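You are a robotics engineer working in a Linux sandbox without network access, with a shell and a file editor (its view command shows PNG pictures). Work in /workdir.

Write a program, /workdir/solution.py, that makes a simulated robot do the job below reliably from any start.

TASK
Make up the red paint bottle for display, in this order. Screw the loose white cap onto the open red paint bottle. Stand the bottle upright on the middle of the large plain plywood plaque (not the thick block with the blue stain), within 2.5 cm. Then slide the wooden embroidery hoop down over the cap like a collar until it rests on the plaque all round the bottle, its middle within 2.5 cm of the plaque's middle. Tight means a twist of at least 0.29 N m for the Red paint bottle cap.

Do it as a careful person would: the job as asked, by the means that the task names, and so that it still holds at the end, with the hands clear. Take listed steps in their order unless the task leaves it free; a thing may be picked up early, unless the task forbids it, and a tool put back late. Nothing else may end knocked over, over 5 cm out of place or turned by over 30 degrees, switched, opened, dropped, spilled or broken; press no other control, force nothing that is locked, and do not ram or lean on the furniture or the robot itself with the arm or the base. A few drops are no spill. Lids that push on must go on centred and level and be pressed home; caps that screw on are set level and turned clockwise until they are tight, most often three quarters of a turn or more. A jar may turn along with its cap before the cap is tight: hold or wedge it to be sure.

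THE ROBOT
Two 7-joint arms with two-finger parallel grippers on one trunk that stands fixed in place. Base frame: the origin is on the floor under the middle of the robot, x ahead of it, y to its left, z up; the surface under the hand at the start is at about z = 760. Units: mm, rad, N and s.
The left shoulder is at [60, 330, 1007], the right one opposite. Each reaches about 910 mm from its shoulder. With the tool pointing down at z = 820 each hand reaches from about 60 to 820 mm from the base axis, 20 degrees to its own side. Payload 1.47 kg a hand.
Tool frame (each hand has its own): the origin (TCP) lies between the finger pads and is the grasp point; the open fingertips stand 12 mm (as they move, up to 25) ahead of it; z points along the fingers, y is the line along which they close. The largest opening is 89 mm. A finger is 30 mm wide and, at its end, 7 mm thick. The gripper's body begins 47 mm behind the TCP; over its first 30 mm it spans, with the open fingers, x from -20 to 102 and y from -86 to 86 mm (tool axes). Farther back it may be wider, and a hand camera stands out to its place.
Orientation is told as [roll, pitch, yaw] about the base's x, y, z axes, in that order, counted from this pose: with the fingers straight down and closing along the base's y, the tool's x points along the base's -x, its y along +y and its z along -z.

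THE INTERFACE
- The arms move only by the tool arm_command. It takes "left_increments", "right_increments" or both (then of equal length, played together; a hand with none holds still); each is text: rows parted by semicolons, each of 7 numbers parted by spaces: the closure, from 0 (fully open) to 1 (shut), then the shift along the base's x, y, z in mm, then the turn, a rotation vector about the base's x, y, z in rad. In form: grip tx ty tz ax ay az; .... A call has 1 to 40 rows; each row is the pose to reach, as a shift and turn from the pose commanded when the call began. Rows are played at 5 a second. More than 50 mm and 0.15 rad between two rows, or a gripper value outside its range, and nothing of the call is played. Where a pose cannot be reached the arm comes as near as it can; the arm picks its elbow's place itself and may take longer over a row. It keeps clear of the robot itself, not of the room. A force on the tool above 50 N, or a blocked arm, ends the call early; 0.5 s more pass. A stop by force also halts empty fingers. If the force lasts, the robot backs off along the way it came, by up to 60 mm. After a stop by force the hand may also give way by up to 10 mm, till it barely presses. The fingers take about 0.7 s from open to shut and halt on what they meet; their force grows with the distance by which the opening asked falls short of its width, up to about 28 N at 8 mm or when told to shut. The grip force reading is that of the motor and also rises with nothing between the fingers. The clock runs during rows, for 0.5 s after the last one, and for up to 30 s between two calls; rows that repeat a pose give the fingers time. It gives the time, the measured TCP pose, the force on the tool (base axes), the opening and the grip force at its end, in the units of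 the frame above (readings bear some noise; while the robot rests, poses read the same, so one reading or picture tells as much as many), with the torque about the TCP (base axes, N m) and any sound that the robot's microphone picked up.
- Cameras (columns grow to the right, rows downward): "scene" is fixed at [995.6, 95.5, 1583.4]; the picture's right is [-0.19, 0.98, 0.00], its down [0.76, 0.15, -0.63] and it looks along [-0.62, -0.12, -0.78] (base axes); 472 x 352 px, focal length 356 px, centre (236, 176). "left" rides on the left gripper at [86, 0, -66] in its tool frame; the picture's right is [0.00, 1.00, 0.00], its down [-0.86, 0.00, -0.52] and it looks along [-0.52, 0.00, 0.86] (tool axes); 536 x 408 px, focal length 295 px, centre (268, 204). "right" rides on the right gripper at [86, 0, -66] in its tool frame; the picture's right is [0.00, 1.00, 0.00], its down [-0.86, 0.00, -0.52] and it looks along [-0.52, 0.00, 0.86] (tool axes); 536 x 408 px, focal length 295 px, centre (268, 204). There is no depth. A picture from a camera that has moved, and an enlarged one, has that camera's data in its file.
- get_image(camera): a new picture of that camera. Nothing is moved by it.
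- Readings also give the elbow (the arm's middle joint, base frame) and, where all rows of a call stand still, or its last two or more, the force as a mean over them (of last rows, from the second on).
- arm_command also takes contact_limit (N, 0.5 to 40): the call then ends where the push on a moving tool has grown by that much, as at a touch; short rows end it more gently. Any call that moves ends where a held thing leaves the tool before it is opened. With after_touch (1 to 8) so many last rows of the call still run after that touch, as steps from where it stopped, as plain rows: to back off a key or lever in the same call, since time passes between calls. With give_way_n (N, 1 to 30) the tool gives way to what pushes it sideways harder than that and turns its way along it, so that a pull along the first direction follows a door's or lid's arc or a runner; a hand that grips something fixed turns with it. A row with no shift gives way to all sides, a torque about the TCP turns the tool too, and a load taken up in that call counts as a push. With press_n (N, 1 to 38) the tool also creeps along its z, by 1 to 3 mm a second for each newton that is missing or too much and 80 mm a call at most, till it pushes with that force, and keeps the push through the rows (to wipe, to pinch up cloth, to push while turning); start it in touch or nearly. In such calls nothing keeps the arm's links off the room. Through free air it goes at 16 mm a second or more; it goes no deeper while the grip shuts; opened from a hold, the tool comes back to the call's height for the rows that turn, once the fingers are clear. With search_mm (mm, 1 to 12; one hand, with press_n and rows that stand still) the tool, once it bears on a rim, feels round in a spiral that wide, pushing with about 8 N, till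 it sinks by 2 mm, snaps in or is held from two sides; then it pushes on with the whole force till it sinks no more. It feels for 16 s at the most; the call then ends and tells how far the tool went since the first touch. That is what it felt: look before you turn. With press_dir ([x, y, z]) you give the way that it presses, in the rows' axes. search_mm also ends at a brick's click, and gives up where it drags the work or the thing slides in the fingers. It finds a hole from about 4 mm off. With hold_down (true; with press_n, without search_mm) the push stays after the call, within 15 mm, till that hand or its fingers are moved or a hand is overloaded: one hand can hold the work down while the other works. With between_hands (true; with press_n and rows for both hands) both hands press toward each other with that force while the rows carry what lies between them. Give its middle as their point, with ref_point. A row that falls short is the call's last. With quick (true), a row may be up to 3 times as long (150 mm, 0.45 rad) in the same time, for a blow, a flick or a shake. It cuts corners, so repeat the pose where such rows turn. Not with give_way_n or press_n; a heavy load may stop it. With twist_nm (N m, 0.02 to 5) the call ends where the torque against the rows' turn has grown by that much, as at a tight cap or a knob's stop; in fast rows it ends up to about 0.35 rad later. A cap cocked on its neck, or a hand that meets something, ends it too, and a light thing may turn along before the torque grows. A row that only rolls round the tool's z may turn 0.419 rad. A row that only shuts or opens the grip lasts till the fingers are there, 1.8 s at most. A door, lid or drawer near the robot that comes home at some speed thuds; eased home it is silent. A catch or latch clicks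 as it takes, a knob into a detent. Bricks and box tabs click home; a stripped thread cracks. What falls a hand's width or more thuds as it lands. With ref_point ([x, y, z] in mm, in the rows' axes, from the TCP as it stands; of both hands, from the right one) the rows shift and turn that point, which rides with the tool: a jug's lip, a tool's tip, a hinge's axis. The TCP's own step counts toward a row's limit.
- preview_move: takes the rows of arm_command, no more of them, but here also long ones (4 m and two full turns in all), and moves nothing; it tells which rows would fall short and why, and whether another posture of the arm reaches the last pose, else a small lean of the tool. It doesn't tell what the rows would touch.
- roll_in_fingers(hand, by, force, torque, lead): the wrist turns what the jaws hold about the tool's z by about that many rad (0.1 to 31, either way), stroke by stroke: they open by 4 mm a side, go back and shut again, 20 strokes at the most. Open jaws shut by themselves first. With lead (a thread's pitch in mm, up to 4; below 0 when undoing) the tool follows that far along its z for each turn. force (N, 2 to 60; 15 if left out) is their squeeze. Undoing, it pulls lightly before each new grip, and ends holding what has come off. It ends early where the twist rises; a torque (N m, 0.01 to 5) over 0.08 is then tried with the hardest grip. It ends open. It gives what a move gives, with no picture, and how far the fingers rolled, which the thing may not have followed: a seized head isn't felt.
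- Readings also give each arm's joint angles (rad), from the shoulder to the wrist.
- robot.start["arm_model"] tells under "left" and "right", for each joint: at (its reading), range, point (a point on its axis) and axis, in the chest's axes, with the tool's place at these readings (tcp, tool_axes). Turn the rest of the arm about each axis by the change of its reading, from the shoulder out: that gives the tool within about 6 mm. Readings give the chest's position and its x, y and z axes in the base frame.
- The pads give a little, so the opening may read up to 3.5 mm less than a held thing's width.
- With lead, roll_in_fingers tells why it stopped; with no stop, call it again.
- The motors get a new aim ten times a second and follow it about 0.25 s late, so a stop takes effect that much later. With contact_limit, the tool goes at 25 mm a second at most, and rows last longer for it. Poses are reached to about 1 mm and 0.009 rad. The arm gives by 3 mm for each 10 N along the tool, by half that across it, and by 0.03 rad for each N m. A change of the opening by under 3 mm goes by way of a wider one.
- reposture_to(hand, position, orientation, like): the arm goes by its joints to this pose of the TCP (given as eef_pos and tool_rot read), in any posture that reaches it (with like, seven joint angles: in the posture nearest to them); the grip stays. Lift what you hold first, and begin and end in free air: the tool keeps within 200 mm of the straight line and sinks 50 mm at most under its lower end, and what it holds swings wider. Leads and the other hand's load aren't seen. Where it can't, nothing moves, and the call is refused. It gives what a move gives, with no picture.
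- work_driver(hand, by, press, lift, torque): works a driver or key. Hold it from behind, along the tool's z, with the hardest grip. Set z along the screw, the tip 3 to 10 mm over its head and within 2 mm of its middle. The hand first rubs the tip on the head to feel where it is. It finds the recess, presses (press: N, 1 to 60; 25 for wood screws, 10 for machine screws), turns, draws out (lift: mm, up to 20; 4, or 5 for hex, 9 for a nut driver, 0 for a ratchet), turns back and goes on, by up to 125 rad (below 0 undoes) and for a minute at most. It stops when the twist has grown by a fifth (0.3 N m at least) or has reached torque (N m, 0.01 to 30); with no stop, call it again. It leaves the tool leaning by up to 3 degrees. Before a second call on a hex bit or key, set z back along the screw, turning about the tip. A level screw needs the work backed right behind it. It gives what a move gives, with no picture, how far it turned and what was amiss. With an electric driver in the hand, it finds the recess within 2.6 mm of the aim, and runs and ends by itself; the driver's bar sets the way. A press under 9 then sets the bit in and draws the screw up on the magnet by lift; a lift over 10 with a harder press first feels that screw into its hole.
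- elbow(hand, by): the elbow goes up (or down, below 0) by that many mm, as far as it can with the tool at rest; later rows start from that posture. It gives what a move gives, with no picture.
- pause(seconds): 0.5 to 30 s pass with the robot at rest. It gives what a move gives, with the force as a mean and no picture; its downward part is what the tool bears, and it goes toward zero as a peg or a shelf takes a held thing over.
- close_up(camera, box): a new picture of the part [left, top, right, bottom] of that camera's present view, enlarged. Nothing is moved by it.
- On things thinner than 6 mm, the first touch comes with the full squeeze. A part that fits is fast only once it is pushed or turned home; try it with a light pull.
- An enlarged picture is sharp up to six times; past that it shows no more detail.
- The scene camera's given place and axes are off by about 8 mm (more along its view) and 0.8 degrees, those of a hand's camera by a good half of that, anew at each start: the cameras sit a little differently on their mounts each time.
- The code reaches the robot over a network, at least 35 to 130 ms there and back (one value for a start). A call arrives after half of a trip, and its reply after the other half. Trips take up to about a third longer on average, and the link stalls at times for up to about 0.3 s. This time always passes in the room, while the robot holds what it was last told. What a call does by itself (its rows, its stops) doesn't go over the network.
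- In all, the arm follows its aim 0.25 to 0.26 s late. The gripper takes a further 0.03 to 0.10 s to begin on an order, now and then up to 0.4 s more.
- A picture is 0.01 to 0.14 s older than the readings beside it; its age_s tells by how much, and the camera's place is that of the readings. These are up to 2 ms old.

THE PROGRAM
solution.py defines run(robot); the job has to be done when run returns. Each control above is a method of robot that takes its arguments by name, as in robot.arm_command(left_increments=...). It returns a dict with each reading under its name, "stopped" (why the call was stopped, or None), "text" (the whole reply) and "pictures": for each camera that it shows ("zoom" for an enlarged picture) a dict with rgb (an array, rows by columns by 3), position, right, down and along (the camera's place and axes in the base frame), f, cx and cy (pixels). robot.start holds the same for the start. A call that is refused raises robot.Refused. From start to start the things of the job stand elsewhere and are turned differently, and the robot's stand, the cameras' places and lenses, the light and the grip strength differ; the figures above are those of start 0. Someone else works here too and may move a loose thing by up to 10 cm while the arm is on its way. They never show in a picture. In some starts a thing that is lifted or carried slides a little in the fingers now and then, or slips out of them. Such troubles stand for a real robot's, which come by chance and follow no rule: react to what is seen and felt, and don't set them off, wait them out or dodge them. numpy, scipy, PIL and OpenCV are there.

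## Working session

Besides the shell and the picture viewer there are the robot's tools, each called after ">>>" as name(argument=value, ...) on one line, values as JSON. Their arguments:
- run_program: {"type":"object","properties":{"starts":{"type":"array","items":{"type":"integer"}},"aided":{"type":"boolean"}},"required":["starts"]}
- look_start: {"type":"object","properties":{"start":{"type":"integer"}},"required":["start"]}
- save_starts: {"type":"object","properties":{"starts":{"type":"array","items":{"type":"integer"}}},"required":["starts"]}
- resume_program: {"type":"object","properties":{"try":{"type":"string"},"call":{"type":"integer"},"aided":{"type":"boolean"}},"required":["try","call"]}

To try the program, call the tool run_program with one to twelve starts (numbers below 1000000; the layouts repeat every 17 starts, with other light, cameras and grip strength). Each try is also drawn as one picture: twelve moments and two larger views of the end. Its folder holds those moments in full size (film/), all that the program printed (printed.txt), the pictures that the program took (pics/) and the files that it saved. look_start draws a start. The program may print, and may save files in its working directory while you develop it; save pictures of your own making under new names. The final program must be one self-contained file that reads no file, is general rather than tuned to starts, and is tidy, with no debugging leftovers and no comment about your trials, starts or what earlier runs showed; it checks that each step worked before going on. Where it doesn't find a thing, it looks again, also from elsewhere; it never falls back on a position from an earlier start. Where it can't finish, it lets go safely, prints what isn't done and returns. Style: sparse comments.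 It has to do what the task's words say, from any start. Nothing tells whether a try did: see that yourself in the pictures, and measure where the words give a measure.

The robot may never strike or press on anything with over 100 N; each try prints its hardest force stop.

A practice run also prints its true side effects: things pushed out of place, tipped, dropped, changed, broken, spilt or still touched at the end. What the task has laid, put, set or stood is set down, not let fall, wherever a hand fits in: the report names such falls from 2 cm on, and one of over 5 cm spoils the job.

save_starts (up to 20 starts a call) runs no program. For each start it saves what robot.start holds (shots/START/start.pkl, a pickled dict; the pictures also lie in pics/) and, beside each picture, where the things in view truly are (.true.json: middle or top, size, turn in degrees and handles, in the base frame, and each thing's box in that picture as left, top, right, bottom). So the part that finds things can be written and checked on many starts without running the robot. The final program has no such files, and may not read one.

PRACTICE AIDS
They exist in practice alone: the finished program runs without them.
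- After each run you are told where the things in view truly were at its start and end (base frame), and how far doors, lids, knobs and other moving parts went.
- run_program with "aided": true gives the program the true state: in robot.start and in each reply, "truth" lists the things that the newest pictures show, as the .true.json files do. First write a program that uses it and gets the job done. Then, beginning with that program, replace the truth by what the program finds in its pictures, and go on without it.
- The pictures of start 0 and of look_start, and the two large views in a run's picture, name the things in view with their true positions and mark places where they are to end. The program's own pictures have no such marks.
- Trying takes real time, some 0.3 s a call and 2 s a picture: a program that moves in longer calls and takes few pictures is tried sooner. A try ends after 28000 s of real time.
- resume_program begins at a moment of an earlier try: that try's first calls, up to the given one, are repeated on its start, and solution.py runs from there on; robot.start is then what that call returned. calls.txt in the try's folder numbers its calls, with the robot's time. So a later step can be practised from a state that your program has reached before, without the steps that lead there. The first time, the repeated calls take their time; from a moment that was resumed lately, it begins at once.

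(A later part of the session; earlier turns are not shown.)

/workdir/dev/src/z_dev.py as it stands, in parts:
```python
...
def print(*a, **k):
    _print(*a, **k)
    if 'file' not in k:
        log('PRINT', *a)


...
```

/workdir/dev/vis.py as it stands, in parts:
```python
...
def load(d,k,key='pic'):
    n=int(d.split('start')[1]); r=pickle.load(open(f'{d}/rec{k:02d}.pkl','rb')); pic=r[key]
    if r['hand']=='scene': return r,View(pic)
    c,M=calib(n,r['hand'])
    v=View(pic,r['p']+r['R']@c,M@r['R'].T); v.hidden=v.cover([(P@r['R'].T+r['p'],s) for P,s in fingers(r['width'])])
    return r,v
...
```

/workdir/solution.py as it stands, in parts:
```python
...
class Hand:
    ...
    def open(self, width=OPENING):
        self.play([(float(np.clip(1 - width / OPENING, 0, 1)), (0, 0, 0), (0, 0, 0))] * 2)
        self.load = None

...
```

>>> run_program(starts=[500,501,502,503,504,505,506,507,508])

```text
start 500: the program ran to its end; ended at 294 s after 186 calls; force stops 0; side effects: none; picture: runs/030_start500/film.png
truly, at the start (base frame, mm): red paint bottle middle [291.0, 7.0, 803.0], turned 170.0 degrees; plywood plaque middle [721.0, 22.0, 764.0], turned 175.0 degrees; embroidery hoop middle [381.0, 175.0, 765.0], turned -102.0 degrees; Red paint bottle cap middle [370.0, -150.0, 767.0], turned -90.0 degrees; brad middle [583.0, 219.0, 768.0], turned -72.0 degrees; brad tin lid middle [606.0, 222.0, 777.0], turned -138.0 degrees; brad middle [600.0, 199.0, 768.0], turned 75.0 degrees; cream mount board middle [500.0, -250.0, 761.0], turned -81.0 degrees; round brad tin middle [606.0, 222.0, 769.0], turned -138.0 degrees; airmail envelope pack middle [648.0, 315.0, 768.0], turned -156.0 degrees; grey mount board middle [595.0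, -250.0, 761.0], turned -97.0 degrees; green brad card middle [676.0, 257.0, 763.0], turned -151.0 degrees; metal letter card middle [647.0, 372.0, 774.0], turned -131.0 degrees; rubber stamp middle [490.0, -385.0, 774.0], turned -104.0 degrees; yarn pompom middle [803.0, 222.0, 917.0], turned -91.0 degrees; keepsake brad card middle [648.0, 365.0, 768.0], turned 80.0 degrees
truly, at the end (base frame, mm): red paint bottle middle [721.0, 24.0, 812.0], turned -175.0 degrees; plywood plaque middle [721.0, 22.0, 764.0], turned 175.0 degrees; embroidery hoop middle [722.0, 18.0, 774.0], turned -165.0 degrees; rubber stamp middle [490.0, -385.0, 774.0], turned -104.0 degrees; plywood tag middle [500.0, -510.0, 762.0], turned -109.0 degrees; charm organiser right clip middle [555.0, 591.0, 788.0], turned to -0.0 degrees (shut 0.0, open 100.0); flower brad card middle [600.0, 469.0, 764.0], turned -90.0 degrees; small plywood blank middle [610.0, -504.0, 778.0], turned -65.0 degrees; ink pad middle [620.0, -385.0, 768.0], turned -90.0 degrees; small plywood blank middle [609.0, -505.0, 774.0], turned -71.0 degrees; small plywood blank middle [612.0, -502.0, 770.0], turned -57.0 degrees; small plywood blank middle [609.0, -503.0, 766.0], turned -55.0 degrees; cream mount board middle [500.0, -250.0, 761.0], turned -81.0 degrees; metal letter card middle [647.0, 372.0, 774.0], turned -131.0 degrees; striped brad card middle [633.0, 430.0, 766.0], turned 127.0 degrees; keepsake brad card middle [648.0, 365.0, 768.0], turned 80.0 degrees
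truly, parts that move: charm organiser right clip turns from 0 (shut) to 100 (open) degrees: -0 at the start, -0 to -0 on the way, -0 at the end; right chest handle turns from -50 (shut) to 78 (open) degrees: 70 at the start, 70 to 70 on the way, 70 at the end; right chest buckle turns from 170 (shut) to 0 (open) degrees: 22 at the start, 22 to 22 on the way, 22 at the end; press lever turns from 0 (shut) to 95 (open) degrees: -0 at the start, -0 to -0 on the way, -0 at the end
The bottle is capped, stands on the plaque and wears the hoop.

start 501: the program ran to its end; ended at 246 s after 156 calls; force stops 0; side effects: none; picture: runs/030_start501/film.png
truly, at the start (base frame, mm): red paint bottle middle [466.0, -177.0, 803.0], turned -43.0 degrees; plywood plaque middle [720.0, -137.0, 764.0], turned -116.0 degrees; embroidery hoop middle [607.0, 352.0, 765.0], turned -2.0 degrees; Red paint bottle cap middle [570.0, -200.0, 767.0], turned -90.0 degrees
truly, at the end (base frame, mm): red paint bottle middle [718.0, -137.0, 812.0], turned -56.0 degrees; plywood plaque middle [720.0, -137.0, 764.0], turned -116.0 degrees; embroidery hoop middle [717.0, -133.0, 774.0], turned 13.0 degrees; rubber stamp middle [690.0, -435.0, 774.0], turned -104.0 degrees
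truly, parts that move: right chest buckle turns from 170 (shut) to 0 (open) degrees: 22 at the start, 22 to 22 on the way, 22 at the end
The bottle is capped, stands on the plaque and wears the hoop.

start 502: the program ran to its end; ended at 262 s after 158 calls; force stops 0; side effects: none; picture: runs/030_start502/film.png
truly, at the start (base frame, mm): red paint bottle middle [575.0, 99.0, 803.0], turned -28.0 degrees; plywood plaque middle [808.0, -61.0, 764.0], turned -113.0 degrees; embroidery hoop middle [556.0, 252.0, 765.0], turned -19.0 degrees; Red paint bottle cap middle [620.0, -100.0, 767.0], turned -90.0 degrees
truly, at the end (base frame, mm): red paint bottle middle [812.0, -62.0, 812.0], turned -18.0 degrees; plywood plaque middle [808.0, -61.0, 764.0], turned -113.0 degrees; embroidery hoop middle [812.0, -59.0, 774.0], turned -64.0 degrees
truly, parts that move: right chest buckle turns from 170 (shut) to 0 (open) degrees: 22 at the start, 22 to 22 on the way, 22 at the end
The bottle is capped, stands on the plaque and wears the hoop.

start 503: the program ran to its end; ended at 262 s after 163 calls; force stops 0; side effects: none; picture: runs/030_start503/film.png
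truly, at the start (base frame, mm): red paint bottle middle [402.0, -31.0, 803.0], turned -44.0 degrees; plywood plaque middle [778.0, 112.0, 764.0], turned 63.0 degrees; embroidery hoop middle [483.0, 261.0, 765.0], turned 151.0 degrees; Red paint bottle cap middle [570.0, -100.0, 767.0], turned -90.0 degrees; cream mount board middle [700.0, -200.0, 761.0], turned -81.0 degrees; rubber stamp middle [690.0, -335.0, 774.0], turned -104.0 degrees
truly, at the end (base frame, mm): red paint bottle middle [778.0, 113.0, 812.0], turned 12.0 degrees; plywood plaque middle [778.0, 112.0, 764.0], turned 63.0 degrees; embroidery hoop middle [774.0, 112.0, 774.0], turned 95.0 degrees; rubber stamp middle [690.0, -335.0, 774.0], turned -104.0 degrees; plywood tag middle [700.0, -460.0, 762.0], turned -109.0 degrees
truly, parts that move: right chest buckle turns from 170 (shut) to 0 (open) degrees: 22 at the start, 22 to 22 on the way, 22 at the end
The bottle is capped, stands on the plaque and wears the hoop.

start 504: the program ran to its end; ended at 329 s after 212 calls; force stops 0; side effects: none; picture: runs/030_start504/film.png
truly, at the start (base frame, mm): red paint bottle middle [464.0, -23.0, 803.0], turned -13.0 degrees; plywood plaque middle [721.0, 14.0, 764.0], turned 1.0 degrees; embroidery hoop middle [409.0, 143.0, 765.0], turned 90.0 degrees; Red paint bottle cap middle [420.0, -100.0, 767.0], turned -90.0 degrees; cream mount board middle [550.0, -200.0, 761.0], turned -81.0 degrees; rubber stamp middle [540.0, -335.0, 774.0], turned -104.0 degrees; grey mount board middle [645.0, -200.0, 761.0], turned -97.0 degrees; brad tin lid middle [656.0, 272.0, 777.0], turned -138.0 degrees; round brad tin middle [656.0, 272.0, 769.0], turned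 -138.0 degrees; ink pad middle [670.0, -335.0, 768.0], turned -90.0 degrees; plywood tag middle [550.0, -460.0, 762.0], turned -109.0 degrees; airmail envelope pack middle [698.0, 365.0, 768.0], turned -156.0 degrees; green brad card middle [726.0, 307.0, 763.0], turned -151.0 degrees; leather offcut middle [751.0, -171.0, 761.0], turned -70.0 degrees; small plywood blank middle [660.0, -454.0, 778.0], turned -65.0 degrees; small plywood blank middle [659.0, -455.0, 774.0], turned -71.0 degrees
truly, at the end (base frame, mm): red paint bottle middle [723.0, 14.0, 812.0], turned 31.0 degrees; plywood plaque middle [721.0, 14.0, 764.0], turned 1.0 degrees; embroidery hoop middle [720.0, 17.0, 774.0], turned 31.0 degrees; rubber stamp middle [540.0, -335.0, 774.0], turned -104.0 degrees; plywood tag middle [550.0, -460.0, 762.0], turned -109.0 degrees; small plywood blank middle [660.0, -454.0, 778.0], turned -65.0 degrees; flower brad card middle [650.0, 519.0, 764.0], turned -90.0 degrees; ink pad middle [670.0, -335.0, 768.0], turned -90.0 degrees; charm organiser right clip middle [605.0, 641.0, 788.0], turned to -0.0 degrees (shut 0.0, open 100.0); metal letter card middle [697.0, 422.0, 774.0], turned -131.0 degrees; brad tin lid middle [656.0, 272.0, 777.0], turned -138.0 degrees; cream mount board middle [550.0, -200.0, 761.0], turned -81.0 degrees; striped brad card middle [683.0, 480.0, 766.0], turned 127.0 degrees; keepsake brad card middle [698.0, 415.0, 768.0], turned 80.0 degrees; airmail envelope pack middle [698.0, 365.0, 768.0], turned -156.0 degrees; round brad tin middle [656.0, 272.0, 769.0], turned -138.0 degrees
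truly, parts that move: right chest handle turns from -50 (shut) to 78 (open) degrees: 70 at the start, 70 to 70 on the way, 70 at the end; right chest buckle turns from 170 (shut) to 0 (open) degrees: 22 at the start, 22 to 22 on the way, 22 at the end; press lever turns from 0 (shut) to 95 (open) degrees: -0 at the start, -0 to -0 on the way, -0 at the end; charm organiser right clip turns from 0 (shut) to 100 (open) degrees: -0 at the start, -0 to -0 on the way, -0 at the end
Trouble: the hoop slipped out of the fingers.
Trouble: the hoop slipped out of the fingers.
The bottle is capped, stands on the plaque and wears the hoop.

start 505: the program ran to its end; ended at 303 s after 205 calls; force stops 0; side effects: none; picture: runs/030_start505/film.png
truly, at the start (base frame, mm): red paint bottle middle [591.0, 35.0, 803.0], turned -75.0 degrees; plywood plaque middle [719.0, 89.0, 764.0], turned -52.0 degrees; embroidery hoop middle [596.0, 308.0, 765.0], turned -86.0 degrees; Red paint bottle cap middle [620.0, -200.0, 767.0], turned -90.0 degrees; flower brad card middle [850.0, 419.0, 764.0], turned -90.0 degrees
truly, at the end (base frame, mm): red paint bottle middle [719.0, 89.0, 812.0], turned -66.0 degrees; plywood plaque middle [719.0, 89.0, 764.0], turned -52.0 degrees; embroidery hoop middle [723.0, 88.0, 774.0], turned -87.0 degrees; rubber stamp middle [740.0, -435.0, 774.0], turned -104.0 degrees
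truly, parts that move: charm organiser right clip turns from 0 (shut) to 100 (open) degrees: -0 at the start, -0 to -0 on the way, -0 at the end; right chest buckle turns from 170 (shut) to 0 (open) degrees: 22 at the start, 22 to 22 on the way, 22 at the end
Trouble: the hoop slipped out of the fingers.
Trouble: the hoop slipped out of the fingers.
The bottle is capped, stands on the plaque and wears the hoop.

start 506: the program ran to its end; ended at 358 s after 240 calls; force stops 0; side effects: none; picture: runs/030_start506/film.png
truly, at the start (base frame, mm): red paint bottle middle [551.0, 46.0, 803.0], turned -49.0 degrees; plywood plaque middle [752.0, -6.0, 764.0], turned 114.0 degrees; embroidery hoop middle [528.0, 196.0, 765.0], turned -88.0 degrees; Red paint bottle cap middle [520.0, -200.0, 767.0], turned -90.0 degrees; cream mount board middle [650.0, -300.0, 761.0], turned -81.0 degrees; brad tin lid middle [756.0, 171.0, 777.0], turned -138.0 degrees; rubber stamp middle [640.0, -435.0, 774.0], turned -104.0 degrees; round brad tin middle [756.0, 171.0, 769.0], turned -138.0 degrees; brad middle [764.0, 149.0, 768.0], turned -69.0 degrees; grey mount board middle [745.0, -300.0, 761.0], turned -97.0 degrees
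truly, at the end (base frame, mm): red paint bottle middle [751.0, -5.0, 812.0], turned -32.0 degrees; plywood plaque middle [752.0, -6.0, 764.0], turned 114.0 degrees; embroidery hoop middle [757.0, -8.0, 774.0], turned -96.0 degrees; rubber stamp middle [640.0, -435.0, 774.0], turned -104.0 degrees; plywood tag middle [650.0, -560.0, 762.0], turned -109.0 degrees; cream mount board middle [650.0, -300.0, 761.0], turned -81.0 degrees; charm organiser right clip middle [705.0, 541.0, 788.0], turned to -0.0 degrees (shut 0.0, open 100.0)
truly, parts that move: charm organiser right clip turns from 0 (shut) to 100 (open) degrees: -0 at the start, -0 to -0 on the way, -0 at the end; right chest buckle turns from 170 (shut) to 0 (open) degrees: 22 at the start, 22 to 22 on the way, 22 at the end
Trouble: the cap slipped out of the fingers.
Trouble: the hoop slipped out of the fingers.
The bottle is capped, stands on the plaque and wears the hoop.

start 507: the program ran to its end; ended at 420 s after 300 calls; force stops 0; side effects: none; picture: runs/030_start507/film.png
truly, at the start (base frame, mm): red paint bottle middle [303.0, -54.0, 803.0], turned 125.0 degrees; plywood plaque middle [707.0, -39.0, 764.0], turned -140.0 degrees; embroidery hoop middle [353.0, 271.0, 765.0], turned 111.0 degrees; Red paint bottle cap middle [370.0, -250.0, 767.0], turned -90.0 degrees; cream mount board middle [500.0, -350.0, 761.0], turned -81.0 degrees; grey mount board middle [595.0, -350.0, 761.0], turned -97.0 degrees; brad middle [582.0, 130.0, 768.0], turned -40.0 degrees; brad middle [583.0, 119.0, 768.0], turned -72.0 degrees; brad tin lid middle [606.0, 122.0, 777.0], turned -138.0 degrees; brad middle [600.0, 99.0, 768.0], turned 75.0 degrees; round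 brad tin middle [606.0, 122.0, 769.0], turned -138.0 degrees; rubber stamp middle [490.0, -485.0, 774.0], turned -104.0 degrees; leather offcut middle [701.0, -321.0, 761.0], turned -70.0 degrees; airmail envelope pack middle [648.0, 215.0, 768.0], turned -156.0 degrees
truly, at the end (base frame, mm): red paint bottle middle [708.0, -39.0, 812.0], turned -172.0 degrees; plywood plaque middle [707.0, -39.0, 764.0], turned -140.0 degrees; embroidery hoop middle [707.0, -39.0, 774.0], turned 112.0 degrees; rubber stamp middle [490.0, -485.0, 774.0], turned -104.0 degrees; charm organiser right clip middle [555.0, 491.0, 788.0], turned to -0.0 degrees (shut 0.0, open 100.0); cream mount board middle [500.0, -350.0, 761.0], turned -81.0 degrees; oval ring middle [589.0, 449.0, 773.0], turned 25.0 degrees; charm organiser lid middle [631.0, 585.0, 827.0], turned to -0.0 degrees (shut 0.0, open 165.0); flower brad card middle [600.0, 369.0, 764.0], turned -90.0 degrees; ink pad middle [620.0, -485.0, 768.0], turned -90.0 degrees; grey mount board middle [595.0, -350.0, 761.0], turned -97.0 degrees; plywood tag middle [500.0, -610.0, 762.0], turned -109.0 degrees; heart key charm middle [669.0, 470.0, 791.0], turned -76.0 degrees; filigree panel middle [589.0, 601.0, 785.0], turned -80.0 degrees; charm organiser box middle [633.0, 587.0, 806.0], turned -80.0 degrees; filigree corner middle [611.0, 606.0, 791.0], turned -77.0 degrees
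truly, parts that move: charm organiser right clip turns from 0 (shut) to 100 (open) degrees: -0 at the start, -0 to -0 on the way, -0 at the end; charm organiser lid turns from 0 (shut) to 165 (open) degrees: -0 at the start, -0 to -0 on the way, -0 at the end; charm organiser left clip turns from 0 (shut) to 100 (open) degrees: -0 at the start, -0 to -0 on the way, -0 at the end; right chest buckle turns from 170 (shut) to 0 (open) degrees: 22 at the start, 22 to 22 on the way, 22 at the end; right chest handle turns from -50 (shut) to 78 (open) degrees: 70 at the start, 70 to 70 on the way, 70 at the end
Trouble: the cap is not where it was.
Trouble: the hoop is not where it was.
Trouble: the hoop slipped out of the fingers.
Trouble: the hoop slipped out of the fingers.
Trouble: the fingers did not get hold of the hoop.
The bottle is capped, stands on the plaque and wears the hoop.

start 508: the program ran to its end; ended at 263 s after 161 calls; force stops 0; side effects: none; picture: runs/030_start508/film.png
truly, at the start (base frame, mm): red paint bottle middle [415.0, 49.0, 803.0], turned -170.0 degrees; plywood plaque middle [754.0, 60.0, 764.0], turned 20.0 degrees; embroidery hoop middle [442.0, 253.0, 765.0], turned -107.0 degrees; Red paint bottle cap middle [570.0, -100.0, 767.0], turned -90.0 degrees
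truly, at the end (base frame, mm): red paint bottle middle [755.0, 59.0, 812.0], turned 152.0 degrees; plywood plaque middle [754.0, 60.0, 764.0], turned 20.0 degrees; embroidery hoop middle [758.0, 62.0, 774.0], turned -88.0 degrees; rubber stamp middle [690.0, -335.0, 774.0], turned -104.0 degrees; plywood tag middle [700.0, -460.0, 762.0], turned -109.0 degrees
truly, parts that move: right chest handle turns from -50 (shut) to 78 (open) degrees: 70 at the start, 70 to 70 on the way, 70 at the end
The bottle is capped, stands on the plaque and wears the hoop.
```

```bash
cd /workdir; md5sum solution.py; wc -l solution.py; ls runs | tail -15
```

```text
8daf3ff36df64dd12f06193a4132d0d6  solution.py
1612 solution.py
029_start29
029_start30
029_start32
029_start33
029_start35
029_start36
030_start500
030_start501
030_start502
030_start503
030_start504
030_start505
030_start506
030_start507
030_start508
```

>>> run_program(starts=[509,510,511,512,513,514,515,516])

```text
start 509: the program ran to its end; ended at 299 s after 196 calls; force stops 0; side effects: none; picture: runs/031_start509/film.png
truly, at the start (base frame, mm): red paint bottle middle [354.0, 66.0, 803.0], turned -61.0 degrees; plywood plaque middle [859.0, 53.0, 764.0], turned 0.0 degrees; embroidery hoop middle [493.0, 309.0, 765.0], turned -58.0 degrees; Red paint bottle cap middle [520.0, -150.0, 767.0], turned -90.0 degrees; cream mount board middle [650.0, -250.0, 761.0], turned -81.0 degrees; rubber stamp middle [640.0, -385.0, 774.0], turned -104.0 degrees; grey mount board middle [745.0, -250.0, 761.0], turned -97.0 degrees
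truly, at the end (base frame, mm): red paint bottle middle [859.0, 53.0, 812.0], turned -5.0 degrees; plywood plaque middle [859.0, 53.0, 764.0], turned 0.0 degrees; embroidery hoop middle [859.0, 51.0, 774.0], turned -142.0 degrees; rubber stamp middle [640.0, -385.0, 774.0], turned -104.0 degrees; plywood tag middle [650.0, -510.0, 762.0], turned -109.0 degrees; cream mount board middle [650.0, -250.0, 761.0], turned -81.0 degrees; charm organiser right clip middle [705.0, 591.0, 788.0], turned to -0.0 degrees (shut 0.0, open 100.0)
truly, parts that move: charm organiser right clip turns from 0 (shut) to 100 (open) degrees: -0 at the start, -0 to -0 on the way, -0 at the end; right chest buckle turns from 170 (shut) to 0 (open) degrees: 22 at the start, 22 to 22 on the way, 22 at the end; right chest handle turns from -50 (shut) to 78 (open) degrees: 70 at the start, 70 to 70 on the way, 70 at the end
Trouble: the hoop is not as it was.
The bottle is capped, stands on the plaque and wears the hoop.

start 510: the program ran to its end; ended at 257 s after 177 calls; force stops 0; side effects: none; picture: runs/031_start510/film.png
truly, at the start (base frame, mm): red paint bottle middle [388.0, -155.0, 803.0], turned -30.0 degrees; plywood plaque middle [731.0, -62.0, 764.0], turned 101.0 degrees; embroidery hoop middle [457.0, 159.0, 765.0], turned 80.0 degrees; Red paint bottle cap middle [520.0, -150.0, 767.0], turned -90.0 degrees; cream mount board middle [650.0, -250.0, 761.0], turned -81.0 degrees; rubber stamp middle [640.0, -385.0, 774.0], turned -104.0 degrees; brad middle [750.0, 199.0, 768.0], turned 75.0 degrees; brad tin lid middle [756.0, 221.0, 777.0], turned -138.0 degrees; round brad tin middle [756.0, 221.0, 769.0], turned -138.0 degrees
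truly, at the end (base frame, mm): red paint bottle middle [730.0, -63.0, 812.0], turned 44.0 degrees; plywood plaque middle [731.0, -62.0, 764.0], turned 101.0 degrees; embroidery hoop middle [731.0, -59.0, 774.0], turned 8.0 degrees; rubber stamp middle [640.0, -385.0, 774.0], turned -104.0 degrees; plywood tag middle [650.0, -510.0, 762.0], turned -109.0 degrees; cream mount board middle [650.0, -250.0, 761.0], turned -81.0 degrees; charm organiser right clip middle [705.0, 591.0, 788.0], turned to -0.0 degrees (shut 0.0, open 100.0)
truly, parts that move: charm organiser right clip turns from 0 (shut) to 100 (open) degrees: -0 at the start, -0 to -0 on the way, -0 at the end; right chest buckle turns from 170 (shut) to 0 (open) degrees: 22 at the start, 22 to 22 on the way, 22 at the end; press lever turns from 0 (shut) to 95 (open) degrees: -0 at the start, -0 to -0 on the way, -0 at the end
Trouble: the hoop is not where it was.
The bottle is capped, stands on the plaque and wears the hoop.

start 511: the program ran to its end; ended at 246 s after 162 calls; force stops 0; side effects: none; picture: runs/031_start511/film.png
truly, at the start (base frame, mm): red paint bottle middle [485.0, -155.0, 803.0], turned -135.0 degrees; plywood plaque middle [712.0, -116.0, 764.0], turned -176.0 degrees; embroidery hoop middle [610.0, 253.0, 765.0], turned -176.0 degrees; Red paint bottle cap middle [570.0, -200.0, 767.0], turned -90.0 degrees; cream mount board middle [700.0, -300.0, 761.0], turned -81.0 degrees; rubber stamp middle [690.0, -435.0, 774.0], turned -104.0 degrees; brad tin lid middle [806.0, 171.0, 777.0], turned -138.0 degrees
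truly, at the end (base frame, mm): red paint bottle middle [711.0, -116.0, 812.0], turned -148.0 degrees; plywood plaque middle [712.0, -116.0, 764.0], turned -176.0 degrees; embroidery hoop middle [712.0, -118.0, 774.0], turned -169.0 degrees; rubber stamp middle [690.0, -435.0, 774.0], turned -104.0 degrees
truly, parts that move: right chest buckle turns from 170 (shut) to 0 (open) degrees: 22 at the start, 22 to 22 on the way, 22 at the end
The bottle is capped, stands on the plaque and wears the hoop.

start 512: the program ran to its end; ended at 249 s after 158 calls; force stops 0; side effects: none; picture: runs/031_start512/film.png
truly, at the start (base frame, mm): red paint bottle middle [440.0, -83.0, 803.0], turned 163.0 degrees; plywood plaque middle [823.0, -105.0, 764.0], turned -136.0 degrees; embroidery hoop middle [610.0, 81.0, 765.0], turned -6.0 degrees; rubber stamp middle [690.0, -385.0, 774.0], turned -104.0 degrees; Red paint bottle cap middle [570.0, -150.0, 767.0], turned -90.0 degrees; cream mount board middle [700.0, -250.0, 761.0], turned -81.0 degrees; plywood tag middle [700.0, -510.0, 762.0], turned -109.0 degrees; ink pad middle [820.0, -385.0, 768.0], turned -90.0 degrees; grey mount board middle [795.0, -250.0, 761.0], turned -97.0 degrees; small plywood blank middle [810.0, -504.0, 778.0], turned -65.0 degrees; small plywood blank middle [809.0, -505.0, 774.0], turned -71.0 degrees; small plywood blank middle [812.0, -502.0, 770.0], turned -57.0 degrees; small plywood blank middle [809.0, -503.0, 766.0], turned -55.0 degrees
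truly, at the end (base frame, mm): red paint bottle middle [823.0, -104.0, 812.0], turned -146.0 degrees; plywood plaque middle [823.0, -105.0, 764.0], turned -136.0 degrees; embroidery hoop middle [824.0, -100.0, 774.0], turned 4.0 degrees; rubber stamp middle [690.0, -385.0, 774.0], turned -104.0 degrees; plywood tag middle [700.0, -510.0, 762.0], turned -109.0 degrees
The bottle is capped, stands on the plaque and wears the hoop.

start 513: the program ran to its end; ended at 317 s after 211 calls; force stops 0; side effects: none; picture: runs/031_start513/film.png
truly, at the start (base frame, mm): red paint bottle middle [313.0, -48.0, 803.0], turned 60.0 degrees; plywood plaque middle [745.0, 1.0, 764.0], turned -164.0 degrees; embroidery hoop middle [317.0, 153.0, 765.0], turned -148.0 degrees; Red paint bottle cap middle [370.0, -150.0, 767.0], turned -90.0 degrees; cream mount board middle [500.0, -250.0, 761.0], turned -81.0 degrees; rubber stamp middle [490.0, -385.0, 774.0], turned -104.0 degrees; grey mount board middle [595.0, -250.0, 761.0], turned -97.0 degrees; ink pad middle [620.0, -385.0, 768.0], turned -90.0 degrees; leather offcut middle [701.0, -221.0, 761.0], turned -70.0 degrees; plywood tag middle [500.0, -510.0, 762.0], turned -109.0 degrees; brad tin lid middle [606.0, 222.0, 777.0], turned -138.0 degrees; small plywood blank middle [610.0, -504.0, 778.0], turned -65.0 degrees; round brad tin middle [606.0, 222.0, 769.0], turned -138.0 degrees; small plywood blank middle [609.0, -505.0, 774.0], turned -71.0 degrees
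truly, at the end (base frame, mm): red paint bottle middle [745.0, 0.0, 812.0], turned 132.0 degrees; plywood plaque middle [745.0, 1.0, 764.0], turned -164.0 degrees; embroidery hoop middle [742.0, -1.0, 774.0], turned 121.0 degrees; rubber stamp middle [490.0, -385.0, 774.0], turned -104.0 degrees; plywood tag middle [500.0, -510.0, 762.0], turned -109.0 degrees; flower brad card middle [600.0, 469.0, 764.0], turned -90.0 degrees; small plywood blank middle [610.0, -504.0, 778.0], turned -65.0 degrees; ink pad middle [620.0, -385.0, 768.0], turned -90.0 degrees; small plywood blank middle [612.0, -502.0, 770.0], turned -57.0 degrees; small plywood blank middle [609.0, -503.0, 766.0], turned -55.0 degrees; cream mount board middle [500.0, -250.0, 761.0], turned -81.0 degrees; metal letter card middle [647.0, 372.0, 774.0], turned -131.0 degrees; striped brad card middle [633.0, 430.0, 766.0], turned 127.0 degrees; keepsake brad card middle [648.0, 365.0, 768.0], turned 80.0 degrees; airmail envelope pack middle [648.0, 315.0, 768.0], turned -156.0 degrees; heart key charm middle [669.0, 570.0, 791.0], turned -76.0 degrees
truly, parts that move: right chest buckle turns from 170 (shut) to 0 (open) degrees: 22 at the start, 22 to 22 on the way, 22 at the end; right chest handle turns from -50 (shut) to 78 (open) degrees: 70 at the start, 70 to 70 on the way, 70 at the end; press lever turns from 0 (shut) to 95 (open) degrees: -0 at the start, -0 to -0 on the way, -0 at the end
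The bottle is capped, stands on the plaque and wears the hoop.

start 514: the program ran to its end; ended at 300 s after 207 calls; force stops 0; side effects: none; picture: runs/031_start514/film.png
truly, at the start (base frame, mm): red paint bottle middle [474.0, -111.0, 803.0], turned 92.0 degrees; plywood plaque middle [629.0, 101.0, 764.0], turned -114.0 degrees; embroidery hoop middle [473.0, 322.0, 765.0], turned 72.0 degrees; Red paint bottle cap middle [520.0, -200.0, 767.0], turned -90.0 degrees; cream mount board middle [650.0, -300.0, 761.0], turned -81.0 degrees; rubber stamp middle [640.0, -435.0, 774.0], turned -104.0 degrees; grey mount board middle [745.0, -300.0, 761.0], turned -97.0 degrees
truly, at the end (base frame, mm): red paint bottle middle [629.0, 101.0, 812.0], turned 118.0 degrees; plywood plaque middle [629.0, 101.0, 764.0], turned -114.0 degrees; embroidery hoop middle [627.0, 101.0, 774.0], turned 30.0 degrees; rubber stamp middle [640.0, -435.0, 774.0], turned -104.0 degrees; plywood tag middle [650.0, -560.0, 762.0], turned -109.0 degrees; cream mount board middle [650.0, -300.0, 761.0], turned -81.0 degrees; charm organiser right clip middle [705.0, 541.0, 788.0], turned to -0.0 degrees (shut 0.0, open 100.0)
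truly, parts that move: charm organiser right clip turns from 0 (shut) to 100 (open) degrees: -0 at the start, -0 to -0 on the way, -0 at the end; charm organiser lid turns from 0 (shut) to 165 (open) degrees: -0 at the start, -0 to -0 on the way, -0 at the end; right chest buckle turns from 170 (shut) to 0 (open) degrees: 22 at the start, 22 to 22 on the way, 22 at the end
Trouble: the hoop slipped out of the fingers.
Trouble: the hoop slipped out of the fingers.
The bottle is capped, stands on the plaque and wears the hoop.

start 515: the program ran to its end; ended at 251 s after 161 calls; force stops 0; side effects: none; picture: runs/031_start515/film.png
truly, at the start (base frame, mm): red paint bottle middle [444.0, -175.0, 803.0], turned -5.0 degrees; plywood plaque middle [759.0, -68.0, 764.0], turned -100.0 degrees; embroidery hoop middle [557.0, 254.0, 765.0], turned -70.0 degrees; Red paint bottle cap middle [570.0, -150.0, 767.0], turned -90.0 degrees; cream mount board middle [700.0, -250.0, 761.0], turned -81.0 degrees; brad tin lid middle [806.0, 221.0, 777.0], turned -138.0 degrees
truly, at the end (base frame, mm): red paint bottle middle [759.0, -68.0, 812.0], turned -23.0 degrees; plywood plaque middle [759.0, -68.0, 764.0], turned -100.0 degrees; embroidery hoop middle [760.0, -66.0, 774.0], turned -57.0 degrees; rubber stamp middle [690.0, -385.0, 774.0], turned -104.0 degrees; plywood tag middle [700.0, -510.0, 762.0], turned -109.0 degrees
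truly, parts that move: right chest buckle turns from 170 (shut) to 0 (open) degrees: 22 at the start, 22 to 22 on the way, 22 at the end; right chest handle turns from -50 (shut) to 78 (open) degrees: 70 at the start, 70 to 70 on the way, 70 at the end
The bottle is capped, stands on the plaque and wears the hoop.

start 516: the program ran to its end; ended at 236 s after 154 calls; force stops 0; side effects: none; picture: runs/031_start516/film.png
truly, at the start (base frame, mm): red paint bottle middle [450.0, -169.0, 803.0], turned -16.0 degrees; plywood plaque middle [818.0, 8.0, 764.0], turned 140.0 degrees; embroidery hoop middle [463.0, 135.0, 765.0], turned -17.0 degrees; Red paint bottle cap middle [570.0, -150.0, 767.0], turned -90.0 degrees; rubber stamp middle [690.0, -385.0, 774.0], turned -104.0 degrees; cream mount board middle [700.0, -250.0, 761.0], turned -81.0 degrees; plywood tag middle [700.0, -510.0, 762.0], turned -109.0 degrees
truly, at the end (base frame, mm): red paint bottle middle [818.0, 7.0, 812.0], turned 19.0 degrees; plywood plaque middle [818.0, 8.0, 764.0], turned 140.0 degrees; embroidery hoop middle [820.0, 8.0, 774.0], turned -95.0 degrees; rubber stamp middle [690.0, -385.0, 774.0], turned -104.0 degrees; plywood tag middle [700.0, -510.0, 762.0], turned -109.0 degrees
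truly, parts that move: right chest buckle turns from 170 (shut) to 0 (open) degrees: 22 at the start, 22 to 22 on the way, 22 at the end
The bottle is capped, stands on the plaque and wears the hoop.
```

View /workdir/runs/031_start509/film.png

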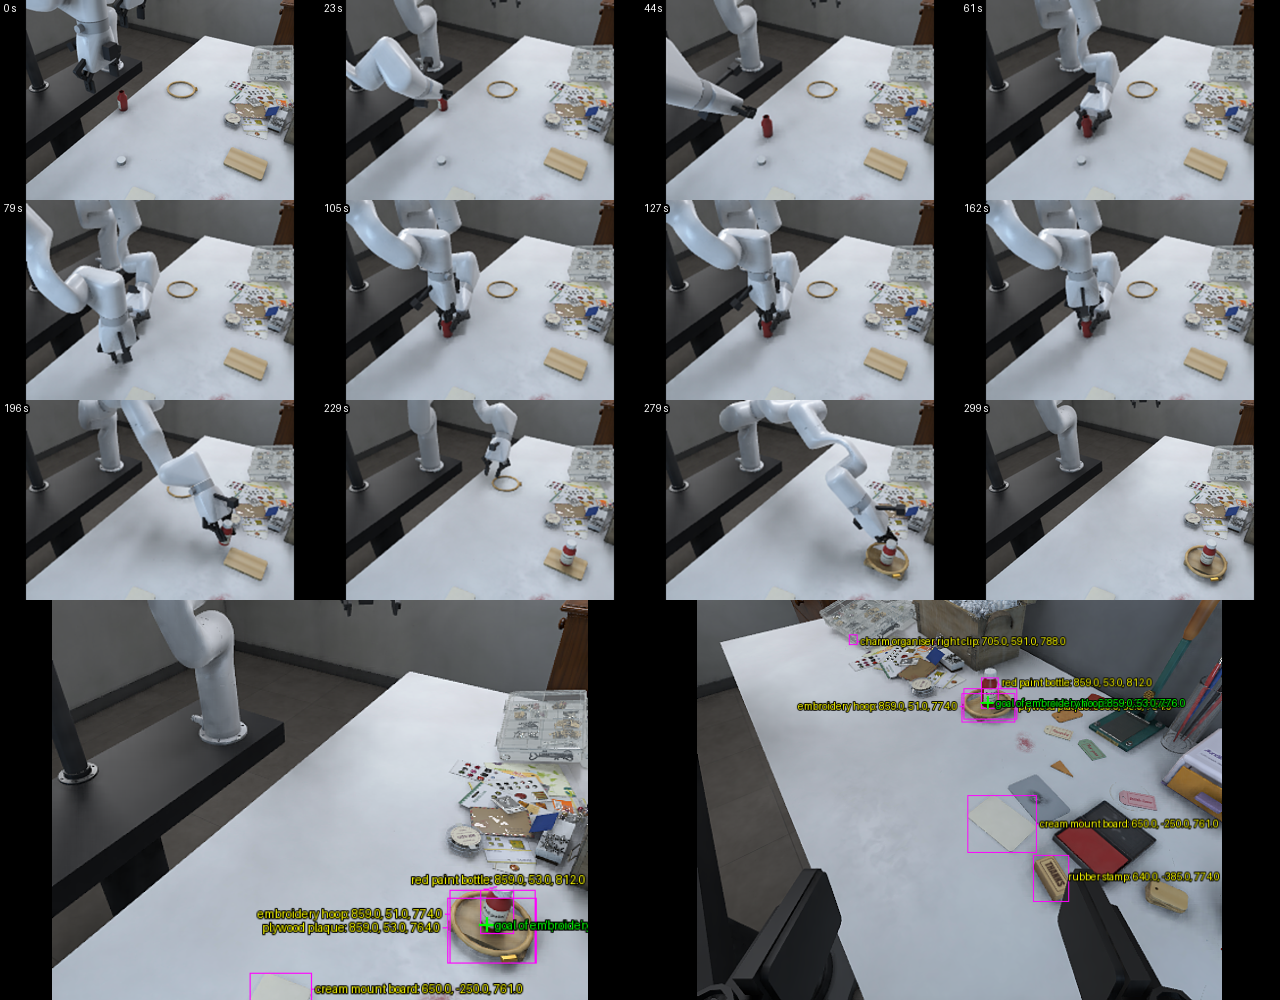

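View /workdir/runs/031_start514/film.png

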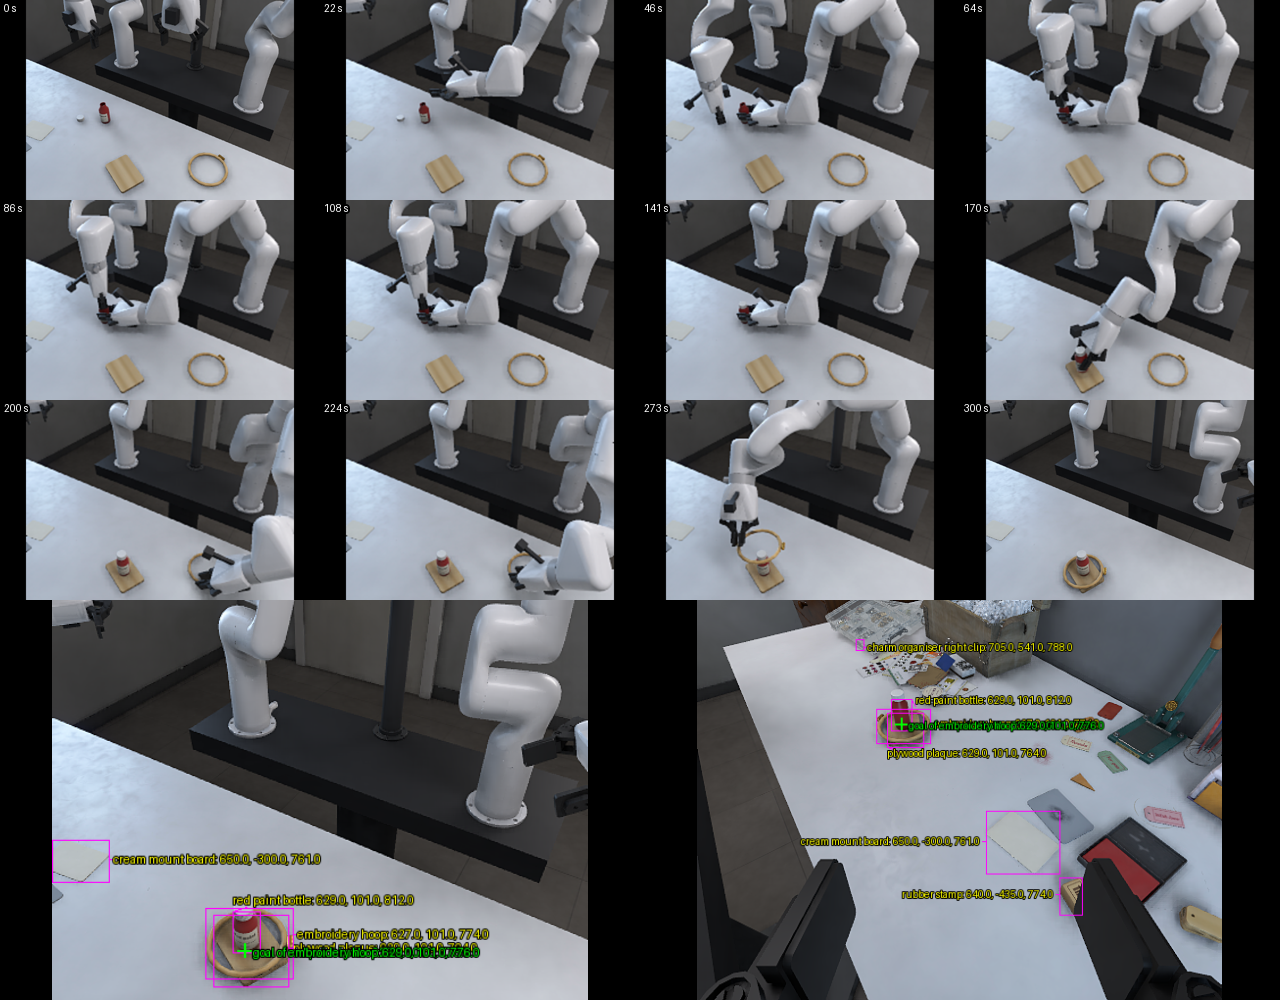

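```bash
cd /workdir; ls runs/031_start509; for d in runs/030_start50* runs/031_start5*; do echo "== $d"; cat $d/printed.txt; done; echo; head -c 3000 runs/031_start509/calls.txt
```

```text
calls.txt
film
film.png
pics
printed.txt
solution.py
== runs/030_start500
The bottle is capped, stands on the plaque and wears the hoop.
== runs/030_start501
The bottle is capped, stands on the plaque and wears the hoop.
== runs/030_start502
The bottle is capped, stands on the plaque and wears the hoop.
== runs/030_start503
The bottle is capped, stands on the plaque and wears the hoop.
== runs/030_start504
Trouble: the hoop slipped out of the fingers.
Trouble: the hoop slipped out of the fingers.
The bottle is capped, stands on the plaque and wears the hoop.
== runs/030_start505
Trouble: the hoop slipped out of the fingers.
Trouble: the hoop slipped out of the fingers.
The bottle is capped, stands on the plaque and wears the hoop.
== runs/030_start506
Trouble: the cap slipped out of the fingers.
Trouble: the hoop slipped out of the fingers.
The bottle is capped, stands on the plaque and wears the hoop.
== runs/030_start507
Trouble: the cap is not where it was.
Trouble: the hoop is not where it was.
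Trouble: the hoop slipped out of the fingers.
Trouble: the hoop slipped out of the fingers.
Trouble: the fingers did not get hold of the hoop.
The bottle is capped, stands on the plaque and wears the hoop.
== runs/030_start508
The bottle is capped, stands on the plaque and wears the hoop.
== runs/031_start509
Trouble: the hoop is not as it was.
The bottle is capped, stands on the plaque and wears the hoop.
== runs/031_start510
Trouble: the hoop is not where it was.
The bottle is capped, stands on the plaque and wears the hoop.
== runs/031_start511
The bottle is capped, stands on the plaque and wears the hoop.
== runs/031_start512
The bottle is capped, stands on the plaque and wears the hoop.
== runs/031_start513
The bottle is capped, stands on the plaque and wears the hoop.
== runs/031_start514
Trouble: the hoop slipped out of the fingers.
Trouble: the hoop slipped out of the fingers.
The bottle is capped, stands on the plaque and wears the hoop.
== runs/031_start515
The bottle is capped, stands on the plaque and wears the hoop.
== runs/031_start516
The bottle is capped, stands on the plaque and wears the hoop.

1 1.1 s pause
2 1.2 s get_image
3 1.5 s get_image
4 1.9 s get_image
5 17.4 s reposture_to
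6 18.4 s arm_command
7 20.2 s reposture_to
8 21.3 s arm_command
9 22.4 s pause
10 22.5 s get_image
11 23.8 s arm_command
12 24.9 s pause
13 25.0 s get_image
14 26.6 s arm_command
15 28.0 s arm_command
16 29.7 s arm_command
17 30.5 s arm_command
18 33.4 s arm_command
19 34.8 s arm_command
20 36.0 s arm_command
21 37.2 s arm_command
22 38.6 s arm_command
23 40.1 s arm_command
24 41.3 s arm_command
25 42.4 s pause
26 42.5 s get_image
27 44.0 s arm_command
28 46.2 s reposture_to
29 47.3 s arm_command
30 49.3 s reposture_to
31 50.4 s pause
32 50.5 s get_image
33 52.1 s arm_command
34 53.2 s pause
35 53.4 s get_image
36 54.7 s arm_command
37 56.9 s arm_command
38 58.0 s pause
39 58.1 s get_image
40 59.1 s arm_command
41 60.5 s arm_command
42 61.9 s arm_command
43 64.1 s arm_command
44 68.4 s reposture_to
45 69.2 s arm_command
46 70.3 s pause
47 70.4 s get_image
48 73.7 s arm_command
49 75.3 s arm_command
50 76.2 s arm_command
51 77.0 s arm_command
52 78.2 s arm_command
53 79.2 s arm_command
54 80.5 s arm_command
55 82.6 s arm_command
56 85.0 s arm_command
57 85.9 s arm_command
58 87.0 s pause
59 87.1 s get_image
60 88.6 s arm_command
61 89.8 s pause
62 89.9 s get_image
63 90.1 s get_image
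64 91.1 s arm_command
65 91.9 s arm_command
66 94.0 s arm_command
67 95.1 s pause
68 95.2 s get_image
69 95.5 s get_image
70 97.2 s arm_command
71 101.5 s arm_command
72 104.7 s arm_command
73 109.1 s arm_command
74 112.3 s arm_command
75 116.6 s arm_command
76 119.8 s arm_command
77 124.0 s arm_command
78 127.3 s arm_command
79 131.5 s arm_command
80 134.7 s arm_command
81 139.0 s arm_command
82 142.2 s arm_command
83 146.5 s arm_command
84 149.7 s arm_command
85 153.9 s arm_command
86 155.0 s arm_command
87 157.8 s arm_command
88 159.3 s arm_command
89 160.7 s arm_command
90 162.1 s arm_command
91 163.5 s arm_command
92 165.1 s arm_command
93 166.2 s pause
94 166.3 s get_image
95 166.6 s get_image
96 167.6 s arm_command
97 172.3 s reposture_to
98 173.7 s arm_command
99 175.2 s arm_command
100 176.4 s arm_command
101 178.0 s arm_command
102 180.0 s reposture_to
103 181.0 s arm_command
104 182.2 s pause
105 182.3 s get_image
106 183.6 s arm_command
107 184.7 s pause
108 184.8 s get_image
109 186.4 s arm_command
110 187.8 s arm_command
111 189.6 s arm_command
112 190.6 s arm_command
113 196.2 s arm_command
114 197.3 s pause
115 197.4 s get_image
116 198.7 s pause
117 198.8 s get_image
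118 201.0 s arm_command
119 202.1 s pause
120 202.2 s get_image
121 203.4 s pause
122 203.5 s get_image
123 204.5 s arm_command
124 206.6 s arm_command
125 207.8 s arm_command
126 209.0 s arm_command
127 210.4 s arm_command
128 211.8 s arm_command
129 213.2 s arm_command
130 214.3 s pause
131 214.4 s get_image
132 217.7 s arm_command
133 218.7 s arm_command
134 221.4 s reposture_to
135 222.4 s arm_command
136 223.5 s pause
137 223.6 s get_image
138 225.0 s arm_command
139 226.2 s pause
140 226.3 s ge
```

```bash
cd /workdir; ls runs/031_start509/film; ls runs/031_start509/pics | tail -30; grep -n "not as it was" -B28 -A6 solution.py | head -90; sed -n 140,200p runs/031_start509/calls.txt | tr '\n' ';'
```

```text
00_0s.png
01_23s.png
02_44s.png
03_61s.png
04_79s.png
05_105s.png
06_127s.png
07_162s.png
08_196s.png
09_229s.png
10_279s.png
11_299s.png
178_right.json
178_right.png
179_scene.json
179_scene.png
184_left.json
184_left.png
188_left.json
188_left.png
198_left.json
198_left.png
201_left.json
201_left.png
204_left.json
204_left.png
206_left.json
206_left.png
207_right.json
207_right.png
209_left.json
209_left.png
213_left.json
213_left.png
222_left.json
222_left.png
227_left.json
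227_left.png
228_right.json
228_right.png
229_scene.json
229_scene.png
1132-    def look_around(self, kind):
1133-        """Look closely where a thing is thought to be, and at the rest of the table in turn."""
1134-        spots, visited = list(box((360, 560, 760, 940), (0, -250, 250), (TABLE,))), []
1135-        while spots:
1136-            guess = self.things[kind].p if kind in self.things else spots[0]
1137-            spots.sort(key=lambda spot: apart(spot, guess))
1138-            spot = spots.pop(0) if len(visited) > 12 or any(apart(guess, p) < 50 for p in visited) else guess
1139-            visited.append(spot)
1140-            lookout = self.plan.lookout(spot)
1141-            if lookout:
1142-                hand, p, R, q = lookout
1143-                try:
1144-                    self.other(hand).park()
1145-                    hand.travel(p, R, q)
1146-                except Retry:
1147-                    continue
1148-                if self.eyes.find(self.eyes.all_views(), kind):
1149-                    return self.park()
1150-        raise GiveUp(f"the {kind} is nowhere to be seen")
1151-
1152-    def confirm(self, kind, hand, within):
1153-        """Look closely at a thing, which must still be as it was planned for."""
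1154-        old = self.things[kind]
1155-        if not self.eyes.locate(self.eyes.close_views(hand)[0], kind):
1156-            self.eyes.doubts.append(old)
1157-            raise Retry(f"the {kind} is not where it was")
1158-        new = self.things[kind]
1159-        if apart(new.middle, old.middle) > within or new.axis @ old.axis < 0.85:
1160:            raise Retry(f"the {kind} is not as it was")
1161-        return new
1162-
1163-    def follow_plaque(self, hand):
1164-        """Make sure of the plaque while a hand carries something."""
1165-        if not (self.eyes.locate(self.eyes.close_views(hand)[0], "plaque")
1166-                or self.eyes.find(self.eyes.all_views(), "plaque")):
140 226.3 s get_image;141 228.0 s arm_command;142 229.2 s arm_command;143 230.8 s arm_command;144 232.2 s arm_command;145 233.3 s arm_command;146 234.8 s reposture_to;147 235.9 s pause;148 236.1 s get_image;149 236.3 s get_image;150 236.5 s get_image;151 239.9 s arm_command;152 245.6 s reposture_to;153 246.6 s arm_command;154 247.7 s pause;155 247.8 s get_image;156 249.2 s arm_command;157 250.3 s pause;158 250.4 s get_image;159 251.8 s arm_command;160 252.6 s arm_command;161 255.1 s arm_command;162 255.9 s arm_command;163 257.1 s arm_command;164 258.4 s arm_command;165 263.6 s arm_command;166 264.7 s pause;167 264.8 s get_image;168 267.1 s arm_command;169 268.2 s pause;170 268.3 s get_image;171 271.3 s arm_command;172 272.4 s pause;173 272.5 s get_image;174 273.7 s pause;175 273.8 s get_image;176 274.0 s get_image;177 275.2 s pause;178 275.3 s get_image;179 279.1 s arm_command;180 280.2 s pause;181 280.4 s get_image;182 281.5 s arm_command;183 283.5 s arm_command;184 284.8 s arm_command;185 286.0 s arm_command;186 287.4 s arm_command;187 289.0 s arm_command;188 290.4 s arm_command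;189 291.5 s pause;190 291.6 s get_image;191 292.9 s arm_command;192 297.4 s reposture_to;193 298.5 s pause;194 298.6 s get_image;195 298.9 s get_image;196 299.1 s get_image;
```

```bash
cd /workdir; cat > /tmp/ends.py <<'E'
import glob, json, numpy as np
from PIL import Image, ImageDraw
truth={509:(859,53),510:(731,-62),511:(712,-116),512:(823,-105),513:(745,1),514:(629,101),515:(759,-68),516:(818,8)}
tiles=[]
for d in sorted(glob.glob('runs/030_start50*')+glob.glob('runs/031_start5*')):
    n=int(d.split('start')[1])
    # last close picture of the hand that set the hoop, and last scene picture
    f=sorted(glob.glob(d+'/pics/*_scene.png'))[-1]
    im=Image.open(f).convert('RGB'); a=np.asarray(im).astype(int)
    j=json.load(open(f[:-3]+'json'))
    if n==509: print(j)
    tiles.append((n,f))
print(tiles)
E
python3 /tmp/ends.py; grep -n "confirm(" solution.py
```

```text
{'position': [909.7, -531.2, 1422.4], 'right': [0.8495, 0.5276, 0.0], 'down': [0.3189, -0.5134, -0.7967], 'along': [-0.4204, 0.6768, -0.6044], 'f': 442.3, 'cx': 236.0, 'cy': 176.0, 'age_s': 0.098}
[(500, 'runs/030_start500/pics/219_scene.png'), (501, 'runs/030_start501/pics/184_scene.png'), (502, 'runs/030_start502/pics/188_scene.png'), (503, 'runs/030_start503/pics/191_scene.png'), (504, 'runs/030_start504/pics/244_scene.png'), (505, 'runs/030_start505/pics/236_scene.png'), (506, 'runs/030_start506/pics/273_scene.png'), (507, 'runs/030_start507/pics/334_scene.png'), (508, 'runs/030_start508/pics/190_scene.png'), (509, 'runs/031_start509/pics/229_scene.png'), (510, 'runs/031_start510/pics/206_scene.png'), (511, 'runs/031_start511/pics/192_scene.png'), (512, 'runs/031_start512/pics/186_scene.png'), (513, 'runs/031_start513/pics/245_scene.png'), (514, 'runs/031_start514/pics/238_scene.png'), (515, 'runs/031_start515/pics/189_scene.png'),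 (516, 'runs/031_start516/pics/183_scene.png')]
1152:    def confirm(self, kind, hand, within):
1246:            thing = self.confirm(kind, hand, within)
1253:                    self.confirm("bottle", hand, 4)
1347:        hand.go(side_pose(self.confirm("bottle", hand, 30), azimuth)[0] + back, R)
1348:        p, _ = side_pose(self.confirm("bottle", hand, 10), azimuth)
1352:        bottle = self.confirm("bottle", hand, 8)
1376:        self.take_cap(self.confirm("cap", hand, 20), R)
```

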